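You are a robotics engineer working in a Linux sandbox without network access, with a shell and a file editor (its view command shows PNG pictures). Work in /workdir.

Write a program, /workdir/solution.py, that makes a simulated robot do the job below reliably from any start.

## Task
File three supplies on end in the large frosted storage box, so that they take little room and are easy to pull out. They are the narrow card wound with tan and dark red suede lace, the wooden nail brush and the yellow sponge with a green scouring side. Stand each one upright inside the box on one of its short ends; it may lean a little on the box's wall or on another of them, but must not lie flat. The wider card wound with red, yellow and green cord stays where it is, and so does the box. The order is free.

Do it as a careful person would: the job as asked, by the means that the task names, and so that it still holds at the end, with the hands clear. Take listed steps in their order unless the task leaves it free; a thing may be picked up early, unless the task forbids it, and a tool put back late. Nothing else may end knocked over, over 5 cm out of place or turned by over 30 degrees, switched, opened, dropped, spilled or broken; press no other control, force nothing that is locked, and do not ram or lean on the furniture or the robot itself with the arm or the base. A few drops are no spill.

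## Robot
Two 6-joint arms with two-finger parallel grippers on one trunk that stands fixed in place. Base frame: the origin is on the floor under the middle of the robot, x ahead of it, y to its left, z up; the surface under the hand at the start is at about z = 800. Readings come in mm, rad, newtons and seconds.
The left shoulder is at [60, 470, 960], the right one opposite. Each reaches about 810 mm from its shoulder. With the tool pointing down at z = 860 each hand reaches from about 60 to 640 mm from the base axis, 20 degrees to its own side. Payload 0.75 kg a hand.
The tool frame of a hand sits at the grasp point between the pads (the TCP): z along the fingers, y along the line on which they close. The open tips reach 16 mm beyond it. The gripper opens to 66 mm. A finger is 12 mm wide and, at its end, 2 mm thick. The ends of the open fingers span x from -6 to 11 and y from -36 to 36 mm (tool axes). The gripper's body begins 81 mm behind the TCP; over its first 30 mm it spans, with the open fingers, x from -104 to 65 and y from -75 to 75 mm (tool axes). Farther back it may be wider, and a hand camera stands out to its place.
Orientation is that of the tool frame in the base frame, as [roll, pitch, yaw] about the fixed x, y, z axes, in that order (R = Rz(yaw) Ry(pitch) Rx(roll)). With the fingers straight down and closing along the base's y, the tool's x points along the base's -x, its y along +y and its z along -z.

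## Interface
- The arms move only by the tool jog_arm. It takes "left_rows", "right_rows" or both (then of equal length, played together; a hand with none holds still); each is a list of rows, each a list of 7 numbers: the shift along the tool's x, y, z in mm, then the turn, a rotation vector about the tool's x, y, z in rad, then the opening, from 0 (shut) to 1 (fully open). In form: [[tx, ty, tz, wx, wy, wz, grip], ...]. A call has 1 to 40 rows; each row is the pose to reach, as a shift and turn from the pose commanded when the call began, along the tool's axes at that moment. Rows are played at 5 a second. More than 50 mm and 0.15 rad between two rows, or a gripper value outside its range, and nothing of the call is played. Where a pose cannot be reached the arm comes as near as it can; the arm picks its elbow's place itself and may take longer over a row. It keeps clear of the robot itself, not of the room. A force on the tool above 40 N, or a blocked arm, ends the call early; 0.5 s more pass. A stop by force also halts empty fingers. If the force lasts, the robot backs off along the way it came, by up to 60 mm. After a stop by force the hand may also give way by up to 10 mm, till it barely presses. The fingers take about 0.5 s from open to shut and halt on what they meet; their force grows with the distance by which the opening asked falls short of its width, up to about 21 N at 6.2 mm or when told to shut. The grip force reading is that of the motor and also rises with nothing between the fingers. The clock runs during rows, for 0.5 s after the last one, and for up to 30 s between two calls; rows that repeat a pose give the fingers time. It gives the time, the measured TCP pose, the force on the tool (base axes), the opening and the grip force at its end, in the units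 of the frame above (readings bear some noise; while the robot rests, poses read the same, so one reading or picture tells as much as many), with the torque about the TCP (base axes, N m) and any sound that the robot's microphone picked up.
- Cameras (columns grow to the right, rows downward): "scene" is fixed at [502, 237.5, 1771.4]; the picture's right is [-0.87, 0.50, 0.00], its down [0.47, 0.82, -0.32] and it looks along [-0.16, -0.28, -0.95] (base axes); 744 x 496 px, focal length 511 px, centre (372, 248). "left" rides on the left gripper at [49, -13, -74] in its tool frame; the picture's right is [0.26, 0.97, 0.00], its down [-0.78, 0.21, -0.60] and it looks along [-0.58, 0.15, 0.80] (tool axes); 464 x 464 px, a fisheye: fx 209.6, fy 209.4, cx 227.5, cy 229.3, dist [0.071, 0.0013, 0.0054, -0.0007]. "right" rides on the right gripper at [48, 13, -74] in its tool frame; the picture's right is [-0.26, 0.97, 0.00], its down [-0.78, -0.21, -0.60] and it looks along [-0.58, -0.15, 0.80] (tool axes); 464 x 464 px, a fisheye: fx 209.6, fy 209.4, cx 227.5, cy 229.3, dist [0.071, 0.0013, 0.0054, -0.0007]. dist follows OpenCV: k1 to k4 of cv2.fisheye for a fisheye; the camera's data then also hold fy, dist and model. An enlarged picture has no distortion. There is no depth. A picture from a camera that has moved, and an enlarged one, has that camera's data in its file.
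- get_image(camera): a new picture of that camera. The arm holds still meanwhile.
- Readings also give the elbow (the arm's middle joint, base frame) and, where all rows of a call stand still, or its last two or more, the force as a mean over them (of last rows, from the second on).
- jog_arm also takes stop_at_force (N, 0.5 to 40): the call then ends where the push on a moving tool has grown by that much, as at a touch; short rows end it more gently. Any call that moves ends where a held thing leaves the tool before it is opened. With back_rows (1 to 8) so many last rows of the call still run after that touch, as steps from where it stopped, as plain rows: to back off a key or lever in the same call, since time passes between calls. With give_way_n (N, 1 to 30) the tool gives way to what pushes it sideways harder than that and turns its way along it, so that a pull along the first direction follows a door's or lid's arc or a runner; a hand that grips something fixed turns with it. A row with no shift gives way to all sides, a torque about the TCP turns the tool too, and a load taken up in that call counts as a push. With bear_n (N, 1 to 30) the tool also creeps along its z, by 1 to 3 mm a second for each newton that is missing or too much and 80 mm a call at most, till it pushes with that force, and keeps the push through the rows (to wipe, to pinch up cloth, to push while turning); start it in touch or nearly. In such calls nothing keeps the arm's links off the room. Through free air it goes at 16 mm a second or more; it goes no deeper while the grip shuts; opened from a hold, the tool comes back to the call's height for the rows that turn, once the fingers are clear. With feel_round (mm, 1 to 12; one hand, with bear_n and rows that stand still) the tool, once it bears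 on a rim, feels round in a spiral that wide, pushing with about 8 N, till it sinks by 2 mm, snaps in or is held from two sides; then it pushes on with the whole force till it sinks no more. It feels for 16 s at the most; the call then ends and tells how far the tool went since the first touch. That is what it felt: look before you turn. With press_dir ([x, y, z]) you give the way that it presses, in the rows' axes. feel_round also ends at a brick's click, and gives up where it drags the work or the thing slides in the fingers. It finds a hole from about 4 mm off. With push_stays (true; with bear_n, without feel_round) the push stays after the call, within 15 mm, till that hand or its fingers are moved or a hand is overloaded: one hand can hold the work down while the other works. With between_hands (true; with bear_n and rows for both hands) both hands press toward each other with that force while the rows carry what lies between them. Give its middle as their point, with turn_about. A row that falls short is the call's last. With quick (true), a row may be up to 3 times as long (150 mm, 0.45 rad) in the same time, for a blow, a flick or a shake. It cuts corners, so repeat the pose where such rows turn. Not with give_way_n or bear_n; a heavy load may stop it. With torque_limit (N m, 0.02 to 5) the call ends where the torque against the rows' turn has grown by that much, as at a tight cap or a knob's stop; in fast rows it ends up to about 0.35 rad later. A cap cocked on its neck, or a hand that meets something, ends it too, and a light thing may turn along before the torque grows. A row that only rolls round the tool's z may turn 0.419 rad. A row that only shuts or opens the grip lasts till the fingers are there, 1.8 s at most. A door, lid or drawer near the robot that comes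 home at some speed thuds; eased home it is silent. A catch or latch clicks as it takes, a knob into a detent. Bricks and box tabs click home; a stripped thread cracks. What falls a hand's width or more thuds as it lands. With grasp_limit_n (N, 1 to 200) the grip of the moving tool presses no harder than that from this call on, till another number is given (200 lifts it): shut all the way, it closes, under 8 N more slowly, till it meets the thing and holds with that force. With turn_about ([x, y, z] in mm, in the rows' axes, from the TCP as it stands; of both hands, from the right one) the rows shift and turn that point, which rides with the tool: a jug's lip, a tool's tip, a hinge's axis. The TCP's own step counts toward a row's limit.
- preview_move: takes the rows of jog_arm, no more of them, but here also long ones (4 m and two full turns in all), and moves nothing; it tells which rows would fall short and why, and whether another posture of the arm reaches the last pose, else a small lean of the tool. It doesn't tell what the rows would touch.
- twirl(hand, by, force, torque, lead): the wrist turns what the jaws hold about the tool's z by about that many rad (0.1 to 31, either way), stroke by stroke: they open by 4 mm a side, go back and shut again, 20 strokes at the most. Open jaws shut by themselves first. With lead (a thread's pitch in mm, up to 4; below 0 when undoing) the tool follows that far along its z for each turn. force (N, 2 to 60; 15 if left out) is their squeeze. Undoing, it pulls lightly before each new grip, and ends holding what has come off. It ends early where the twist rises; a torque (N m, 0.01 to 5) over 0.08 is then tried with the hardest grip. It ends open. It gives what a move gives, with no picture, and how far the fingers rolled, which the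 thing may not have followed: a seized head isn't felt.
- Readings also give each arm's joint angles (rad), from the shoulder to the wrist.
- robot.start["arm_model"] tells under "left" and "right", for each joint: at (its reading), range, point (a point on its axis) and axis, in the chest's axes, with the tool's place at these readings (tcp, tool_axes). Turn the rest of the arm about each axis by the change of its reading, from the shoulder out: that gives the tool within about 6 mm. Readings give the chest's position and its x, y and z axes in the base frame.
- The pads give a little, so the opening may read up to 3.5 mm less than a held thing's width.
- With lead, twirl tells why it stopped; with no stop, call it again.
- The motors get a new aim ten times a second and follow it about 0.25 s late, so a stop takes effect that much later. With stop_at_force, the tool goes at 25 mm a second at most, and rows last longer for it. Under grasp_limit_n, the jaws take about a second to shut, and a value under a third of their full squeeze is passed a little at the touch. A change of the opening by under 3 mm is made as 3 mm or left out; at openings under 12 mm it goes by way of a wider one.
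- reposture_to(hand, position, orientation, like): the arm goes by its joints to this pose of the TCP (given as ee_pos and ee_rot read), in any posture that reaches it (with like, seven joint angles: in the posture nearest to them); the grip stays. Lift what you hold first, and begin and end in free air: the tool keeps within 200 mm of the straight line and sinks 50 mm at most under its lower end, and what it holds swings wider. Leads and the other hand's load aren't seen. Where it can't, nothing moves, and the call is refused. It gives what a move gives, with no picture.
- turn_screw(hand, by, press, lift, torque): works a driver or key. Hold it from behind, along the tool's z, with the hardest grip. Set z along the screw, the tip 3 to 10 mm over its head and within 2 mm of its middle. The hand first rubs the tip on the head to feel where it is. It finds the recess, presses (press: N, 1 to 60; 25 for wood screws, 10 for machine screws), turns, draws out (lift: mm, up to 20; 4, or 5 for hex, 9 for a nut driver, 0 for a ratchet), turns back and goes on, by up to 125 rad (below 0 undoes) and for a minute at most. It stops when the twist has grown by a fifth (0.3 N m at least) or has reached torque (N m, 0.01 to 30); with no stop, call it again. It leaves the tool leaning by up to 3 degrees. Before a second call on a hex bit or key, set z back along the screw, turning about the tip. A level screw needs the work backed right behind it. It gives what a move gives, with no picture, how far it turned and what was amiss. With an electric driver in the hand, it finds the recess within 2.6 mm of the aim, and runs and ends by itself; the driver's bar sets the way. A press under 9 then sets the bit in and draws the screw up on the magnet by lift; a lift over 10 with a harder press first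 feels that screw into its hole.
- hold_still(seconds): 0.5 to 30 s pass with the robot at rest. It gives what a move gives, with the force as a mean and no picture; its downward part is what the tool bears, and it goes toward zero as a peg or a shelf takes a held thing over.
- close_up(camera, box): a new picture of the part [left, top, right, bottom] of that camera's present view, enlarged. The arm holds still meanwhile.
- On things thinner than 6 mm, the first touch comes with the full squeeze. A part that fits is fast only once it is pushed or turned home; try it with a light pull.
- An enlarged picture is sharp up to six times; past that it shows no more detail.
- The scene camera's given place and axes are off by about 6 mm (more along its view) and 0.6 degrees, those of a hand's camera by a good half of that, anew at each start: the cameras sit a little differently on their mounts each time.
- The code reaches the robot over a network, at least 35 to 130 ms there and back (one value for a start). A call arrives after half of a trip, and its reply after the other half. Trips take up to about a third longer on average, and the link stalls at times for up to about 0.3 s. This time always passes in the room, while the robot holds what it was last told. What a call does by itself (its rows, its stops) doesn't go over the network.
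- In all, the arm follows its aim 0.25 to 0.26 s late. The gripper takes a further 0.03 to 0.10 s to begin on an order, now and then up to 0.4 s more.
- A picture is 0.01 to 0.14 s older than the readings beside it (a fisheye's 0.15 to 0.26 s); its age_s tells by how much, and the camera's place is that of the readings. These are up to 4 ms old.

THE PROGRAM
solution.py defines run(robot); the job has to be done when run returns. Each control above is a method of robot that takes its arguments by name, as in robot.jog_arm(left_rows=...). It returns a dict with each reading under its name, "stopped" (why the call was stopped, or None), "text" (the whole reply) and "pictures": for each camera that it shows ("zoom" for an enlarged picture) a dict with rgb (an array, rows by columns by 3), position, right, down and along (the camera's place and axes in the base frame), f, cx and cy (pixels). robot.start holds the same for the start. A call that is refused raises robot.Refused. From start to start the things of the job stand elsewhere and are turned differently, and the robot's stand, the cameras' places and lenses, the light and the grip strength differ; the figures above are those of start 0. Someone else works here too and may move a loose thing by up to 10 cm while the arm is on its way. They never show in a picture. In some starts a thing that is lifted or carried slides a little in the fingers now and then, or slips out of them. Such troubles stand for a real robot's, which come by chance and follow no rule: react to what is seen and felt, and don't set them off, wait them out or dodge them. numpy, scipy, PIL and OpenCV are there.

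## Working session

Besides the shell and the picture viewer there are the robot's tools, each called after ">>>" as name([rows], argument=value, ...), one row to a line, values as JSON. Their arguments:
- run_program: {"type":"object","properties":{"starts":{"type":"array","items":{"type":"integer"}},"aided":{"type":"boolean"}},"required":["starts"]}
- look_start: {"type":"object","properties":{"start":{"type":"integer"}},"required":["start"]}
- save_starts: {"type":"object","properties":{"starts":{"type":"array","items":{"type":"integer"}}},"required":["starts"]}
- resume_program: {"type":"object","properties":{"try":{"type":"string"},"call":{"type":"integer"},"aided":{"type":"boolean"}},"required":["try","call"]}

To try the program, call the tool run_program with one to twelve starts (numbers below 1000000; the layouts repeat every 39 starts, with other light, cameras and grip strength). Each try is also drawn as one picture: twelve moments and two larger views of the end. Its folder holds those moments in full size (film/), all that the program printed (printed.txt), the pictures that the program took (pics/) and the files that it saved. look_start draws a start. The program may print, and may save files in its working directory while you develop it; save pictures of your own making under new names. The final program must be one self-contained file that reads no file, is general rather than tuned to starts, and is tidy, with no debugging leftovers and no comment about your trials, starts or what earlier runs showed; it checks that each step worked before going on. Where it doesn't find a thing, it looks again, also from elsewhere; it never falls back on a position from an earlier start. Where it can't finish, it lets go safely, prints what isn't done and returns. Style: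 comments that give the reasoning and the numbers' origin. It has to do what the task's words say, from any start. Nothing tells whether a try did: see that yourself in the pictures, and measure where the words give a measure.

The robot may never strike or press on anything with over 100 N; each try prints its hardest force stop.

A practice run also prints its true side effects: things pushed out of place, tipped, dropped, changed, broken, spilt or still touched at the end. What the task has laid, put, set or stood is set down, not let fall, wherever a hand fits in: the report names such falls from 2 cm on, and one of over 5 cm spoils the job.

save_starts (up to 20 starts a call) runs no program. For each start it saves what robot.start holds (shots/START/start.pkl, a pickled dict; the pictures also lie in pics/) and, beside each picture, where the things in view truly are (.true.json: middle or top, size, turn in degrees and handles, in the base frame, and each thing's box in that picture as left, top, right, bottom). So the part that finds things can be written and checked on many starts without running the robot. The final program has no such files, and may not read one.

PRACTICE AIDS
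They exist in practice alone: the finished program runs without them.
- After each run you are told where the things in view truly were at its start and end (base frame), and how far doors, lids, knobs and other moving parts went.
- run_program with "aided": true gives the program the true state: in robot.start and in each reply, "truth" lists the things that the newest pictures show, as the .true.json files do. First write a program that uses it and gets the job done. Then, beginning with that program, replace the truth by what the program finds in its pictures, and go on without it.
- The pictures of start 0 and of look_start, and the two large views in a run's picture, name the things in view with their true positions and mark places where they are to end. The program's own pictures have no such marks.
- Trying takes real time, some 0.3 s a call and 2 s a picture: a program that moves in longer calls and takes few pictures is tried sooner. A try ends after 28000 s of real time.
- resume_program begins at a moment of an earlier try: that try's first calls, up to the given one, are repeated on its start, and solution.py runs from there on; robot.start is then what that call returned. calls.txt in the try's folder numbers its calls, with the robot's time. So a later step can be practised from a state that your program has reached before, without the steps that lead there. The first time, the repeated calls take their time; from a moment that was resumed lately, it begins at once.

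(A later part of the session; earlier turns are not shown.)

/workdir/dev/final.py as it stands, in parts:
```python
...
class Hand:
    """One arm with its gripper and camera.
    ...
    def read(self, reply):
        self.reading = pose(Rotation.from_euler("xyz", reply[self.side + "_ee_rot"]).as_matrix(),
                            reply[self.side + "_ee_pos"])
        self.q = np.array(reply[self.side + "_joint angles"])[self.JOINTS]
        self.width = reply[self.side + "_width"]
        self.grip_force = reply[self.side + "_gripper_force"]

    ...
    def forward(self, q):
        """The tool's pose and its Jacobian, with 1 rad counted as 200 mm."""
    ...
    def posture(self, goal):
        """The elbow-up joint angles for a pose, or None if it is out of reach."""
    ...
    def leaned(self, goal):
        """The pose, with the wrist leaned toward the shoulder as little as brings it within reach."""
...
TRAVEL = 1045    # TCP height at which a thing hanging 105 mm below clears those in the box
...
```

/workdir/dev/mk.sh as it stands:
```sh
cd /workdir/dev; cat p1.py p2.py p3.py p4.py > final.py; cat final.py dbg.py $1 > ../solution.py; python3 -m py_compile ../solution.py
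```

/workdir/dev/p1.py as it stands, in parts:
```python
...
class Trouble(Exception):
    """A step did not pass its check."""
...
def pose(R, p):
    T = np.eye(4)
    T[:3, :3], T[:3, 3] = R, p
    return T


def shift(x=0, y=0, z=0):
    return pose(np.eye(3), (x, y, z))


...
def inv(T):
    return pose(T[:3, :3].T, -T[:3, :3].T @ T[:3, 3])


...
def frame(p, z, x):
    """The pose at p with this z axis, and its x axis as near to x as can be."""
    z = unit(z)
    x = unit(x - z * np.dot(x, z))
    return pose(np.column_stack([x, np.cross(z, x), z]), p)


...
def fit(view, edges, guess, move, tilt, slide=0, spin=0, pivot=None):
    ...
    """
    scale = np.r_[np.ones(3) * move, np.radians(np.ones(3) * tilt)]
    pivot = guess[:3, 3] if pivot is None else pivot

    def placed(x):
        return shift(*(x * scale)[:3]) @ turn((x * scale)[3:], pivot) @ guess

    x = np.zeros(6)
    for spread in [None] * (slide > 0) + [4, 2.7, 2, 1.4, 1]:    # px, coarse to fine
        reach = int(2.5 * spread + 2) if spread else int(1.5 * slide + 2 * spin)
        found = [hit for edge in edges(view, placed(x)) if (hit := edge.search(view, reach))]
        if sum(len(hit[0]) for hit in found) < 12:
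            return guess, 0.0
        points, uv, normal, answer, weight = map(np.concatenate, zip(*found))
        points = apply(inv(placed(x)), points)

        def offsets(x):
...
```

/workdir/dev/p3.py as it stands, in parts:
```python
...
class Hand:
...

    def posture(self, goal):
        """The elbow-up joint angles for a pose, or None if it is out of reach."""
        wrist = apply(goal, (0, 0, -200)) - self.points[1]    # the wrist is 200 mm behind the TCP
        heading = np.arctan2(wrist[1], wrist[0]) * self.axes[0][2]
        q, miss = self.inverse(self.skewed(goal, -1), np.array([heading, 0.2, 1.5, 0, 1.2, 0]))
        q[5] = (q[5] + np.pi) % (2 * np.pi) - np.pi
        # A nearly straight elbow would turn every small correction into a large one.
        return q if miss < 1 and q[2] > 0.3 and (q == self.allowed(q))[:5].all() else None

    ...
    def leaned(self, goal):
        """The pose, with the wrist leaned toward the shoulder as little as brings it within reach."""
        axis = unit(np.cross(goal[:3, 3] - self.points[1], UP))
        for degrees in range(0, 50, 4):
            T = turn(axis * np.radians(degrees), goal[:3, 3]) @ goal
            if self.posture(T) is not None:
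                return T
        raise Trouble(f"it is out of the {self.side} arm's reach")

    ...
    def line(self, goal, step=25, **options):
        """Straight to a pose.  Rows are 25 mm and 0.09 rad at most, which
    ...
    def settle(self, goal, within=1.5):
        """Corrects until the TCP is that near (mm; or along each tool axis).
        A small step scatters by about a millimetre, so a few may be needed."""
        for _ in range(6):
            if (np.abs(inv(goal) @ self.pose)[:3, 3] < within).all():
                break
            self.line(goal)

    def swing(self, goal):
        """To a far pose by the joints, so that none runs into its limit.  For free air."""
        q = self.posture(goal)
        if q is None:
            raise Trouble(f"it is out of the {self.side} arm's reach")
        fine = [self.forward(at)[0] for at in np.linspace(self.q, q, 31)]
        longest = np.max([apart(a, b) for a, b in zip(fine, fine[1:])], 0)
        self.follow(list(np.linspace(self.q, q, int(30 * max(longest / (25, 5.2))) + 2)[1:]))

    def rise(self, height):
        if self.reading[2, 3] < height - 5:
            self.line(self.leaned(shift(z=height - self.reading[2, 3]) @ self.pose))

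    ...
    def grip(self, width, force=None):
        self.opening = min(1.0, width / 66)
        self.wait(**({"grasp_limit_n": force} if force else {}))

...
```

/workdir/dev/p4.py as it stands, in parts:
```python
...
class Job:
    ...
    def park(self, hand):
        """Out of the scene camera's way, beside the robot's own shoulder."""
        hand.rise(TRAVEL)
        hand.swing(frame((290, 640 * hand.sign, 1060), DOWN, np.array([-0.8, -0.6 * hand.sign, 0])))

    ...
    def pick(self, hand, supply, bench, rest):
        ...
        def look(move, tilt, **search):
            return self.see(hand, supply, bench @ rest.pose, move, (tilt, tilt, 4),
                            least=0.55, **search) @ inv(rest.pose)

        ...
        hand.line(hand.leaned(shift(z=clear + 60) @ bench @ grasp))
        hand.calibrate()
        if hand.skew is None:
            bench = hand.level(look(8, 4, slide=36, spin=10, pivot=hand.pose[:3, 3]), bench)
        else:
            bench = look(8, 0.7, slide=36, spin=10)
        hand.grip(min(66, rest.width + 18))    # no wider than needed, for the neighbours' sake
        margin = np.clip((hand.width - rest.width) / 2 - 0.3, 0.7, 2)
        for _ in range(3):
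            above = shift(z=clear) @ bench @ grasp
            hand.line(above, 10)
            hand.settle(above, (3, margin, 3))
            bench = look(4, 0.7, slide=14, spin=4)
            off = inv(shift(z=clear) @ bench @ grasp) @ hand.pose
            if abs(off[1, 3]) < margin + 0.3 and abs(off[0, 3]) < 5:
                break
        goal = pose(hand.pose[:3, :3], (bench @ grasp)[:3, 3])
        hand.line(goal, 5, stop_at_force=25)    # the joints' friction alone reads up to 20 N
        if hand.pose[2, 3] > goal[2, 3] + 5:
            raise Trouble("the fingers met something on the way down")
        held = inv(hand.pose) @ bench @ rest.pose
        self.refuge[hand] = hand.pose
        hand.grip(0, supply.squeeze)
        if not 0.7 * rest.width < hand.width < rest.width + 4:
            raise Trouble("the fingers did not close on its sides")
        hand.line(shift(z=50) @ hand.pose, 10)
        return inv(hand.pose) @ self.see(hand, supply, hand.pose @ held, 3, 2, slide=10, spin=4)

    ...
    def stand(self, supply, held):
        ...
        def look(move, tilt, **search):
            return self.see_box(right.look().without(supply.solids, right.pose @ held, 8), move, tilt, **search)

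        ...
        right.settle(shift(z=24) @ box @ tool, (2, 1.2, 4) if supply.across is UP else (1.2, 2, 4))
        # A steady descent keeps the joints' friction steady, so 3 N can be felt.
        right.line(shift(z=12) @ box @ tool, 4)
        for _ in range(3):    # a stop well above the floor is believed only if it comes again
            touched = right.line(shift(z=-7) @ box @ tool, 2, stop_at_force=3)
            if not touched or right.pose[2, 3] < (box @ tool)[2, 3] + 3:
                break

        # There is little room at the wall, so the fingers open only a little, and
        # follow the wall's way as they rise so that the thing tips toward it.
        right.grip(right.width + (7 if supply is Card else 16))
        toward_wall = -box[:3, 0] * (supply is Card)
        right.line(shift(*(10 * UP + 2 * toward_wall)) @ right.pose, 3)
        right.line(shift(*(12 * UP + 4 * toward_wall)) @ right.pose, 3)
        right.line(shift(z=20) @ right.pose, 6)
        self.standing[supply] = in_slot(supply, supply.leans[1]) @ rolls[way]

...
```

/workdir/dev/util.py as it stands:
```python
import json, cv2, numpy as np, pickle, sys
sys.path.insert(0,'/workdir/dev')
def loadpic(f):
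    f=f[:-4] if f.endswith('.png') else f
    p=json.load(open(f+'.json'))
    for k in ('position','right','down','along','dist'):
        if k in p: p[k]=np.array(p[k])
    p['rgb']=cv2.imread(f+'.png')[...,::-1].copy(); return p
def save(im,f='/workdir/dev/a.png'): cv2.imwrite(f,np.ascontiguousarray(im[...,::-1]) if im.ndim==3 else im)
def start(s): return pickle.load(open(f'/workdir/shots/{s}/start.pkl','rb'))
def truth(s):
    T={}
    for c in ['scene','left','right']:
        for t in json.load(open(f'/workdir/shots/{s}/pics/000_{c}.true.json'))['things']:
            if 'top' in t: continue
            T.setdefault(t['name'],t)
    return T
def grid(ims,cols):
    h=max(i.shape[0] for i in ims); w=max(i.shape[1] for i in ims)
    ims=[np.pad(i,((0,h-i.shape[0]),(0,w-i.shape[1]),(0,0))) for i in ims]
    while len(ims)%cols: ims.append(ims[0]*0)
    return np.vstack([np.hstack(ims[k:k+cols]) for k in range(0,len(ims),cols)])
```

View /workdir/runs/016_start2/film.png

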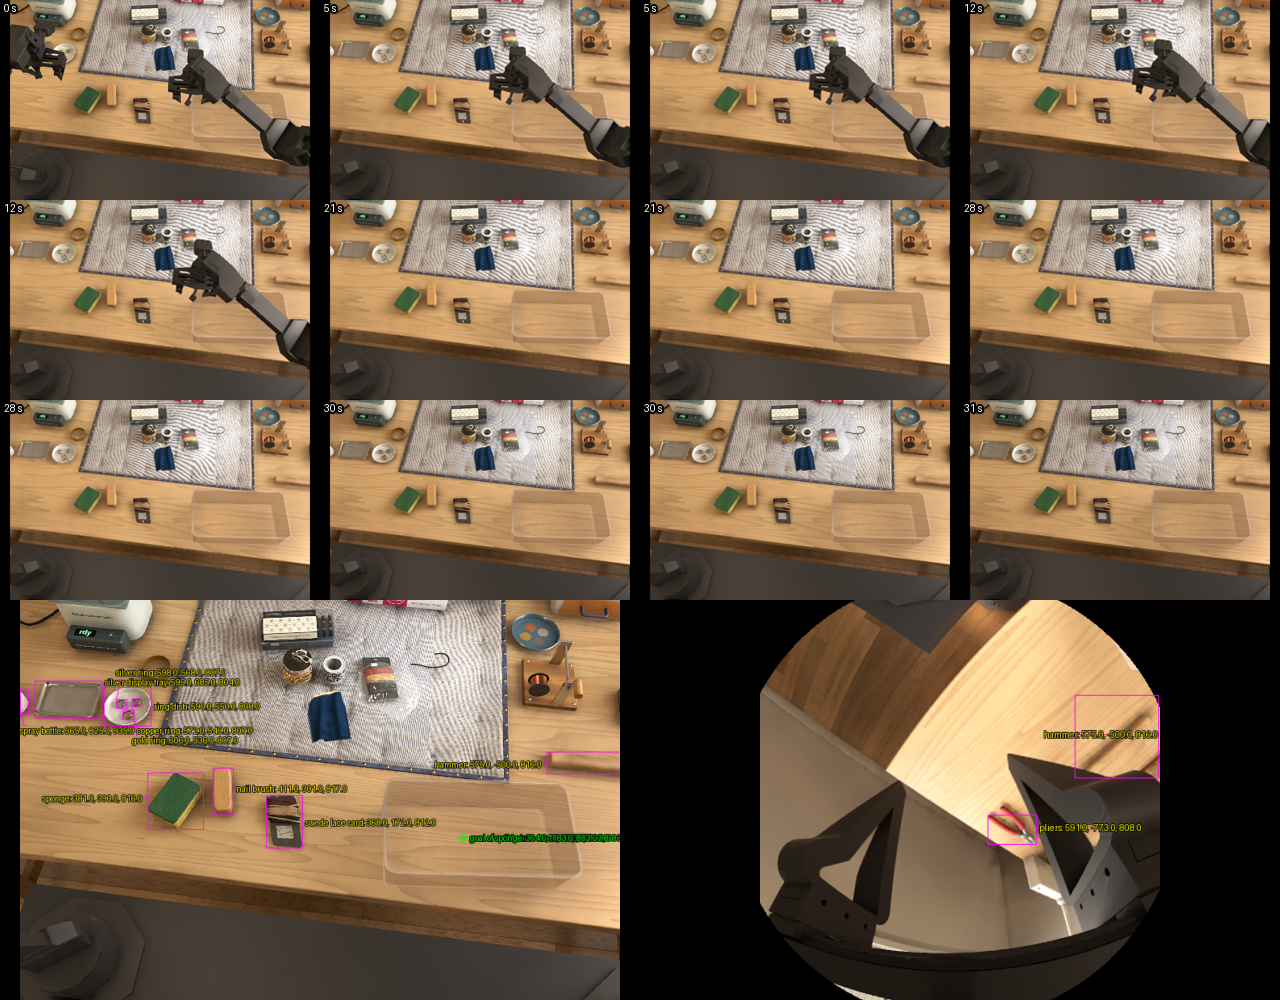

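```bash
cd /workdir/dev; sed -i 's/for spread in \[None\] \* (slide > 0) + /for spread in [None] * bool(slide) + /' p1.py; sh mk.sh; cat > t20.py <<'E'
from util import *
exec(open('final.py').read())
for s in range(39):
    class R: start=start(s)
    out=[]
    for side in ('left','right'):
        h=Hand(R,side); J=h.forward(h.q)[1]
        out.append(f"{h.reading[:3,3].round()} elb {h.q[2]:.2f} sv {np.linalg.svd(J)[1].min():.0f}")
    if s==2 or min(Hand(R,x).q[2] for x in ('left','right'))<0.9 or min(Hand(R,x).reading[2,3] for x in ('left','right'))<1000: print(s,*out)
class R: start=start(2)
h=Hand(R,'right'); print(h.q, h.reading.round(2)); T=h.leaned(shift(z=TRAVEL-h.reading[2,3])@h.pose); print(T.round(2), h.posture(T))
E
python3 t20.py
```

```text
1 [ 328.  365. 1014.] elb 1.96 sv 110 [289.  19. 987.] elb 0.68 sv 41
2 [ 354.  453. 1042.] elb 1.86 sv 115 [354.  -4. 987.] elb 0.51 sv 27
3 [ 414.  437. 1108.] elb 1.40 sv 97 [354. -14. 986.] elb 0.64 sv 38
5 [ 329.  382. 1060.] elb 1.83 sv 115 [289.  15. 987.] elb 0.72 sv 44
7 [ 306.  381. 1074.] elb 1.85 sv 110 [289.  14. 986.] elb 0.73 sv 45
8 [ 321.  309. 1020.] elb 1.88 sv 115 [ 289.  -19. 1058.] elb 0.66 sv 41
9 [ 328.  396. 1042.] elb 1.91 sv 111 [352. -34. 986.] elb 0.84 sv 53
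10 [ 323.  266. 1096.] elb 1.54 sv 105 [354.  -7. 986.] elb 0.55 sv 31
12 [ 385.  396. 1052.] elb 1.69 sv 109 [ 399. -596.  975.] elb 1.77 sv 107
13 [ 406.  392. 1078.] elb 1.52 sv 102 [354.   4. 979.] elb 0.30 sv 9
14 [ 324.  266. 1087.] elb 1.57 sv 106 [342. -91. 987.] elb 1.23 sv 78
15 [ 298.  404. 1090.] elb 1.84 sv 108 [288.  25. 987.] elb 0.61 sv 35
16 [ 393.  215. 1022.] elb 1.42 sv 91 [ 340. -100.  988.] elb 1.28 sv 81
17 [ 398.  334. 1084.] elb 1.46 sv 98 [ 289.  -30. 1068.] elb 0.71 sv 45
18 [ 411.  316. 1017.] elb 1.59 sv 100 [346. -78. 988.] elb 1.15 sv 74
20 [ 454.  355. 1039.] elb 1.41 sv 91 [351. -40. 987.] elb 0.90 sv 57
21 [ 344.  465. 1014.] elb 1.98 sv 108 [288.  37. 989.] elb 0.40 sv 18
22 [ 388.  389. 1117.] elb 1.44 sv 100 [288.  36. 986.] elb 0.41 sv 19
23 [ 408.  322. 1067.] elb 1.46 sv 97 [ 353.  -35. 1017.] elb 0.70 sv 43
24 [369. 197. 990.] elb 1.54 sv 96 [ 287.  -42. 1052.] elb 0.91 sv 59
25 [ 280.  357. 1085.] elb 1.85 sv 108 [353. -20. 986.] elb 0.71 sv 43
26 [ 384.  409. 1016.] elb 1.81 sv 112 [ 290.    5. 1053.] elb 0.29 sv 8
27 [ 371.  321. 1077.] elb 1.56 sv 104 [ 289.  -27. 1059.] elb 0.74 sv 47
29 [ 392.  314. 1019.] elb 1.66 sv 104 [354.   2. 986.] elb 0.39 sv 17
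30 [ 376.  390. 1040.] elb 1.75 sv 112 [353. -10. 986.] elb 0.60 sv 34
31 [ 298.  294. 1109.] elb 1.62 sv 112 [ 290.   12. 1037.] elb 0.36 sv 15
32 [ 278.  384. 1076.] elb 1.92 sv 103 [287.  38. 987.] elb 0.35 sv 14
35 [ 326.  368. 1053.] elb 1.85 sv 114 [289.  16. 987.] elb 0.71 sv 43
36 [ 403.  444. 1111.] elb 1.44 sv 100 [354.   5. 987.] elb 0.29 sv 8
37 [ 324.  265. 1100.] elb 1.51 sv 103 [349. -54. 987.] elb 1.00 sv 64
38 [ 392.  423. 1064.] elb 1.64 sv 108 [290.   5. 987.] elb 0.81 sv 51
[1.009 0.831 0.511 0.    1.815 1.005] [[-1.000e+00 -0.000e+00 -1.000e-02  3.535e+02]
 [-0.000e+00  1.000e+00 -1.000e-02 -4.300e+00]
 [ 1.000e-02 -1.000e-02 -1.000e+00  9.866e+02]
 [ 0.000e+00  0.000e+00  0.000e+00  1.000e+00]]
[[-1.000e+00 -1.000e-02  7.000e-02  3.535e+02]
 [ 0.000e+00  9.900e-01  1.000e-01 -4.300e+00]
 [-7.000e-02  1.000e-01 -9.900e-01  1.045e+03]
 [ 0.000e+00  0.000e+00  0.000e+00  1.000e+00]] [1.00825577e+00 7.14809144e-01 5.30361072e-01 1.10279970e-03
 1.77340434e+00 1.00593459e+00]
```

```bash
cd /workdir/dev; python3 - <<'E'
s=open('p3.py').read()
s=s.replace('''    def posture(self, goal):
        """The elbow-up joint angles for a pose, or None if it is out of reach."""''','''    def posture(self, goal, bend=0.4):
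        """The elbow-up joint angles for a pose, or None if it is out of reach.
        An elbow bent by less than `bend` (rad) counts as that, too: a straight
        one magnifies every correction, and the friction in the force reading."""''')
s=s.replace('''        # A nearly straight elbow would turn every small correction into a large one.
        return q if miss < 1 and q[2] > 0.3 and''','''        return q if miss < 1 and q[2] > bend and''')
s=s.replace("if self.posture(T) is not None:","if self.posture(T, 0.9) is not None:")
s=s.replace("as little as brings it within reach","as little as brings it within easy reach")
open('p3.py','w').write(s)
s=open('p4.py').read()
s=s.replace('''        hand.rise(TRAVEL)
        hand.swing(frame((290, 640''','''        hand.rise(975)    # the fingertips then pass 40 mm over the tallest supply in the box
        hand.swing(frame((290, 640''')
open('p4.py','w').write(s)
E
sh mk.sh
```

```text
(no output)
```

>>> run_program(starts=[13], aided=true)

```text
start 13: the program ran to its end; ended at 349 s after 183 calls; force stops 0; side effects: none; picture: runs/017_start13/film.png
truly, at the start (base frame, mm): suede lace card middle [392.0, 126.0, 812.0], turned 102.0 degrees; nail brush middle [367.0, 424.0, 817.0], turned -10.0 degrees; sponge middle [495.0, 316.0, 816.0]; frosted storage box middle [408.0, -116.0, 852.0], turned -91.0 degrees; polishing cloth middle [668.0, 160.0, 813.0], its own corners [[730.0, 145.0, 811.0], [712.0, 206.0, 815.0], [599.0, 193.0, 811.0], [621.0, 111.0, 811.0]], 46% lying open; rouge cloth middle [674.0, 165.0, 813.0], its own corners [[740.0, 152.0, 813.0], [720.0, 206.0, 813.0], [611.0, 177.0, 814.0], [625.0, 122.0, 813.0]], 100% lying open; ring dish middle [640.0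, 600.0, 808.0], turned -90.0 degrees; clear cord bag middle [751.0, 48.0, 822.0]
truly, at the end (base frame, mm): suede lace card middle [438.0, -263.0, 858.0], turned 177.0 degrees; frosted storage box top [408.0, -118.0, 803.0], turned -92.0 degrees; nail brush middle [369.0, -254.0, 851.0], turned 88.0 degrees; sponge middle [440.0, -208.0, 851.0]; frosted storage box middle [408.0, -118.0, 852.0], turned -92.0 degrees; polishing cloth middle [668.0, 160.0, 813.0], its own corners [[730.0, 145.0, 811.0], [712.0, 206.0, 815.0], [599.0, 193.0, 811.0], [621.0, 111.0, 811.0]], 46% lying open; rouge cloth middle [674.0, 165.0, 813.0], its own corners [[740.0, 152.0, 813.0], [720.0, 206.0, 813.0], [611.0, 177.0, 814.0], [625.0, 122.0, 813.0]], 100% lying open; coil winder crank middle [753.0, -320.0, 903.0], turned to 0.0 degrees (shut 0.0, open 360.0); clear cord bag middle [751.0, 48.0, 822.0]; gold chain spool middle [774.0, 249.0, 834.0], turned -90.0 degrees; copper wire reel middle [784.0, -270.0, 848.0], turned to 0.0 degrees (shut 0.0, open 360.0)
truly, parts that move: coil winder crank turns from 0 (shut) to 360 (open) degrees: 0 at the start, 0 to 0 on the way, 0 at the end; copper wire reel turns from 0 (shut) to 360 (open) degrees: 0 at the start, 0 to 0 on the way, 0 at the end; punch guide turns from 0 (shut) to 100 (open) degrees: -0 at the start, -0 to -0 on the way, -0 at the end; punch case lid turns from 0 (shut) to 105 (open) degrees: -0 at the start, -0 to -0 on the way, -0 at the end
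```

```bash
cd /workdir/dev; cat ../runs/017_start13/out.txt; python3 ov.py 017 3 420 inspect_Card inspect_Sponge inspect_Brush
```

```text
    1 [4] find_box Box 0.94 [ 4.2 -1.  -9.5] [-0.  -0.3  1.1] 
    2 [6] calibrate tips 0.97 [ 6.3 -0.5 -1. ] [ 0.2  0.1 -0.3] 
    3 [7] locate_box Box 0.64 [ -6.1 -21.5  -1.9] [-1.9  1.6  5.8] 
      skew right [ 1.9 -1.6 -5.8]
    4 identify Card 0.73 rest 0 [392. 130. 795.] -165
    5 [14] calibrate tips 0.98 [-3.3 -0.2  3.7] [ 0. -0. -0.] 
    6 [15] pick Card 0.83 [-1.1 -5.7  3.9] [-0.4  2.1  1. ] 
      skew left [ 0.4 -2.1 -1. ]
      settle 0 [ 1.3 -1.  -2.2]
    7 [18] pick Card 0.79 [-0.6  1.  -0.8] [ 0.  -0.3 -0.1] 
      [19] down {'stop_at_force': 25} False [ 0.5 -1.1 -0.8]
      [20] left shut 59.7 10.5
    8 [22] pick Card 0.86 [-0.1 -1.1  0.6] [-1.7 -2.4 -0.8] 
  picked ->  [18.6  1.5 11.5] axis [0.995 0.022 0.094] [ 0.095 -0.07  -0.993]
      settle 0 [ 0.5 -1.1 -1.7]
    9 [25] hand_over Card 0.73 [-0.1 -0.2 -0. ] [ 0.4 -0.2  0.3] 
   10 [28] hand_over Card 0.89 [ 9.4  0.8 -6.8] [ 2.4 -3.4 -1.3] 
   11 [30] hand_over Card 0.92 [-2.6  0.7 -0.2] [-0.4 -0.2  0.4] 
      settle 0 [-0.2 -0.   0.3]
      [34] right shut 1.1 12.2
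   12 [37] hand_over Card 0.78 [0.8 1.7 3.6] [-0.3  1.2 -0.8] 
  handed ->  [ 0.   0.  45.9] axis [-0.  0. -1.] [-0.  1.  0.]
   13 [41] stand Box 0.84 [-2.4  4.1 -1.2] [ 0.5 -0.4  0.3] 
   14 [44] stand Box 0.70 [-1.9  0.2  1.6] [-0.2  0.1  0.3] 
      settle 2 [ 1.9 -0.9  0.7]
      [49] down {'stop_at_force': 3} True [-1.9 -0.2  7.6]
      touch C[436,-256,861] y177 t89 N[367,424,817] y-10 t0 S[495,316,816] top832 F[408,-116,852] y-91 t0
   15 [58] inspect Box 0.87 [ 5.4 -3.9 -0.2] [-0.2 -0.2 -1. ] C[438,-263,858] y177 t83 N[367,424,817] y-10 t0 S[495,316,816] top832 F[408,-118,852] y-92 t0
   16 [58] inspect Card 0.97 [-6.5  2.  -1.1] [-0.3  5.4 -0.1] 
   17 identify Sponge 0.92 rest 0 [493. 316. 801.] 167
   18 [65] pick Sponge 1.00 [ 4.8 -2.5 -0.7] [-0.4 -1.  -0.3] 
      settle 0 [1.5 0.6 0.8]
   19 [68] pick Sponge 0.96 [-1.4  1.9 -0.1] [-1.1 -0.9  0.4] 
      settle 2 [-1.4 -0.5 -2.8]
   20 [72] pick Sponge 0.98 [0.4 0.1 0.2] [-0.7 -0.3  1. ] 
      [73] down {'stop_at_force': 25} False [ 4.3 -1.4  7.4]
sponge: the fingers met something on the way down
   21 [88] find_box Box 0.91 [ 4.3  0.8 -9.3] [-0.  -0.3  0.7] 
   22 [90] locate_box Box 0.65 [  4.7 -11.2  -2.1] [-0.1 -0.3  0. ] 
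   23 identify Sponge 0.93 rest 0 [492. 316. 801.] 167
   24 [97] pick Sponge 1.00 [ 4.6 -2.4 -0.7] [-0.4 -0.9 -0.2] 
      settle 1 [1.6 0.1 2.3]
   25 [101] pick Sponge 0.98 [-1.5  1.8  0.2] [-1.2 -0.9  0.3] 
      settle 1 [ 0.1 -0.2  0.3]
   26 [104] pick Sponge 0.99 [-0.   0.2 -0. ] [-0.6 -0.2  0.9] 
      [105] down {'stop_at_force': 25} False [-0.1  1.   2.6]
      [106] left shut 57.0 2.9
   27 [108] pick Sponge 0.92 [-0.7  1.7  0.6] [ 0.3  0.7 -0.3] 
  picked ->  [12.8  0.3  7. ] axis [ 1.    -0.01  -0.007] [-0.007  0.006 -1.   ]
      settle 1 [ 2.5 -0.1 -0.8]
   28 [112] hand_over Sponge 0.92 [-0.1 -0.1 -0.3] [0.3 0.2 1. ] 
      settle 2 [ 0.6 -0.9  1.1]
      [118] right shut 25.5 3.6
   29 [121] hand_over Sponge 0.99 [-2.4  2.7 -0.2] [-2.2  0.9  0.8] 
  handed ->  [-0.2  0.  37.6] axis [-0.009  0.    -1.   ] [-0.  1.  0.]
   30 [125] stand Box 0.86 [-3.   0.8 -0.1] [0.3 0.3 0. ] 
   31 [128] stand Box 0.82 [-1.2  0.5  2.5] [-0.1  0.1  0.5] 
      settle 0 [-0.3  0.9 -0.1]
      [131] down {'stop_at_force': 3} True [ 0.4 -0.3  5.1]
      touch C[438,-263,858] y177 t83 N[367,424,817] y-10 t0 S[440,-207,850] top897 F[408,-118,852] y-92 t0
   32 [140] inspect Box 0.89 [ 4.9 -0.5 -1.7] [-0.3 -0.7 -0.7] C[438,-263,858] y177 t83 N[367,424,817] y-10 t0 S[440,-208,851] top899 F[408,-118,852] y-92 t0
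   33 [140] inspect Card 0.97 [-0.1 -0.6 -0.7] [-0.   0.8 -0.9] 
   34 [140] inspect Sponge 0.88 [-5.6 -4.8  1.1] [-1.1  0.3  0.3] 
   35 identify Brush 0.75 rest 0 [369. 425. 795.] 169
   36 [147] pick Brush 0.78 [ 2.4 -2.2 -5. ] [-0.3 -0.7  1.7] 
      settle 0 [ 1.3 -0.5  0.2]
   37 [150] pick Brush 0.76 [-2.   0.3  9.5] [ 0.2  0.1 -0. ] 
      [151] down {'stop_at_force': 25} False [ 0.9 -0.8 -0.5]
      [152] left shut 35.3 13.7
   38 [154] pick Brush 0.68 [-0.2  0.2 -0.1] [-4.5  0.1  1.6] 
  picked ->  [16.3  0.8 12.7] axis [ 0.999 -0.034  0.011] [ 0.013  0.077 -0.997]
      settle 0 [ 1.5 -1.  -1.7]
   39 [157] hand_over Brush 0.90 [ 0.6  0.1 -1.1] [ 1.  -0.2 -2.5] 
      settle 0 [ 0.4 -0.4 -1.1]
      [161] right shut 35.3 12.7
   40 [164] hand_over Brush 0.94 [ 4.1 -1.9  1.2] [ 0.9 -0.1  0. ] 
  handed ->  [-8.   0.  37.7] axis [-0.011  0.    -1.   ] [ 1.     0.    -0.011]
   41 [168] stand Box 0.91 [-1.2 -0.  -0.7] [ 0.  -0.3  0.4] 
   42 [171] stand Box 0.77 [-3.9  4.   2.9] [0.7 0.9 0.6] 
      settle 0 [ 1.2 -1.1  0.9]
      [174] down {'stop_at_force': 3} True [0.1 0.1 5.9]
      touch C[438,-263,857] y177 t83 N[370,-250,851] y99 t85 S[440,-208,851] top899 F[408,-118,852] y-92 t0
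   43 [183] inspect Box 0.91 [ 5.3 -4.2 -2.3] [-0.7 -0.7 -0.8] C[438,-263,858] y177 t83 N[369,-254,851] y88 t82 S[440,-208,851] top899 F[408,-118,852] y-92 t0
   44 [183] inspect Card 0.97 [ 0.1 -0.3 -0.4] [-0.2 -0.1  0.2] 
   45 [183] inspect Sponge 0.89 [-0.1  0.6  0.5] [-0.2  0.1 -0.2] 
   46 [183] inspect Brush 0.99 [-0.8 -1.6 -1.5] [-3.4  0.7 -3.5] 
END ['Card', 'Sponge', 'Brush']
```

View /workdir/dev/a.png

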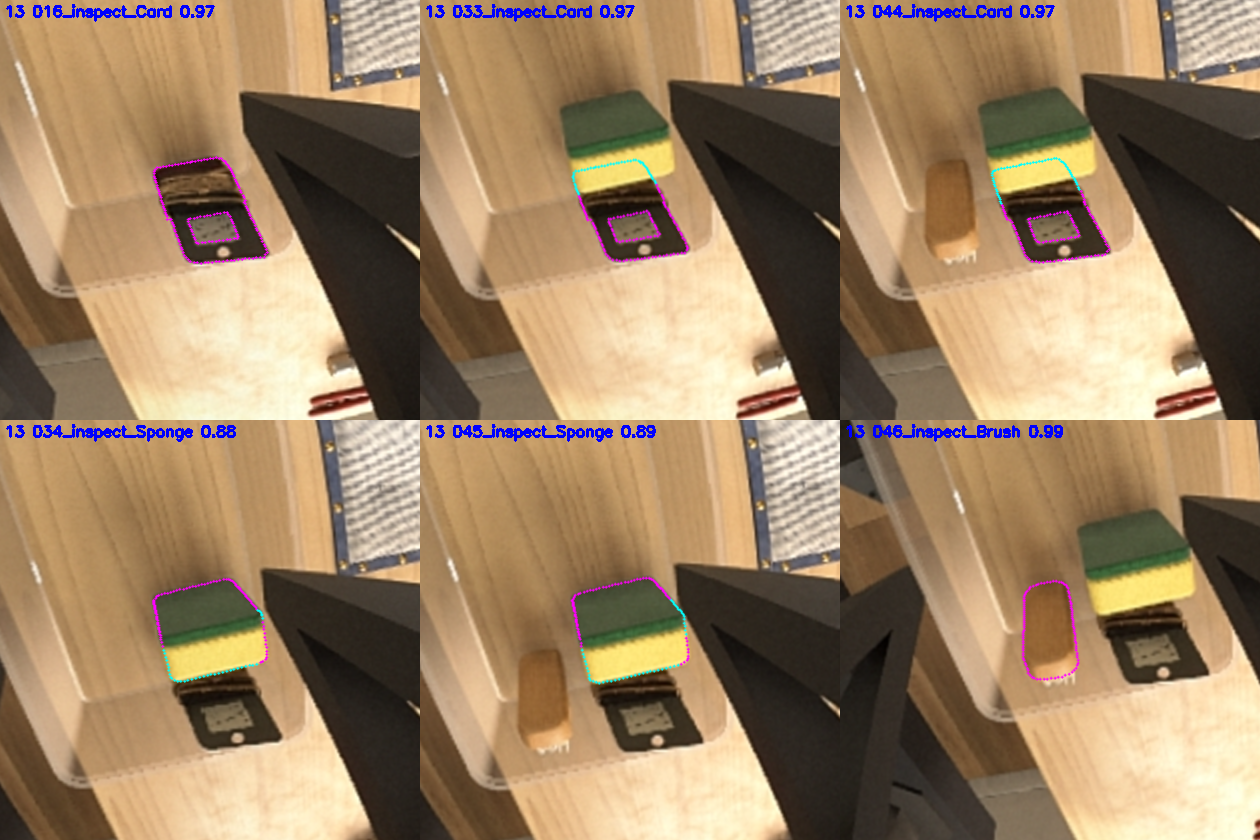

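```bash
cd /workdir/dev; top -bn1 | head -12; python3 - <<'E'
s=open('p4.py').read()
a=s.index("        # There is little room at the wall"); b=s.index("        self.standing[supply] = in_slot")
s=s[:a]+'''        right.grip(right.width + (7 if supply is Card else 16))    # the wall is close behind the card
        right.line(shift(z=42) @ right.pose, 4)
'''+s[b:]
a=s.index("        for _ in range(3):\n            above"); b=s.index("        held = inv(hand.pose) @ bench @ rest.pose")
s=s[:a]+'''        for _ in range(6):
            above = shift(z=clear) @ bench @ grasp
            hand.line(above, 10)
            hand.settle(above, (3, margin, 3))
            bench = look(4, 0.7, slide=14, spin=4)
            off = inv(shift(z=clear) @ bench @ grasp) @ hand.pose
            if abs(off[1, 3]) < margin + 0.3 and abs(off[0, 3]) < 5:
                goal = pose(hand.pose[:3, :3], (bench @ grasp)[:3, 3])
                hand.line(goal, 5, stop_at_force=25)    # the joints' friction alone reads up to 20 N
                if hand.pose[2, 3] < goal[2, 3] + 5:
                    break
        else:
            raise Trouble("the fingers do not get down beside it")
'''+s[b:]
open('p4.py','w').write(s)
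E
sh mk.sh
```

```text
top - 09:26:44 up  2:03,  0 users,  load average: 0.10, 0.08, 0.08
Tasks: 80 total, 1 running, 79 sleep, 0 d-sleep, 0 stopped, 0 zombie
%Cpu(s):  0.0 us,  0.0 sy,  0.0 ni,100.0 id,  0.0 wa,  0.0 hi,  0.0 si,  0.0 st 
MiB Mem :   3984.7 total,   3585.0 free,    303.9 used,    316.9 buff/cache     
MiB Swap:      0.0 total,      0.0 free,      0.0 used.   3680.8 avail Mem 

  PID USER      PR  NI    VIRT    RES    SHR S  %CPU  %MEM     TIME+ COMMAND
    1 root      10 -10   65376  13024   9928 S   0.0   0.3   0:31.99 process_a+
    2 root      20   0       0      0      0 S   0.0   0.0   0:00.00 kthreadd
    3 root      20   0       0      0      0 S   0.0   0.0   0:00.00 pool_work+
    4 root       0 -20       0      0      0 I   0.0   0.0   0:00.00 kworker/R+
    5 root       0 -20       0      0      0 I   0.0   0.0   0:00.00 kworker/R+
```

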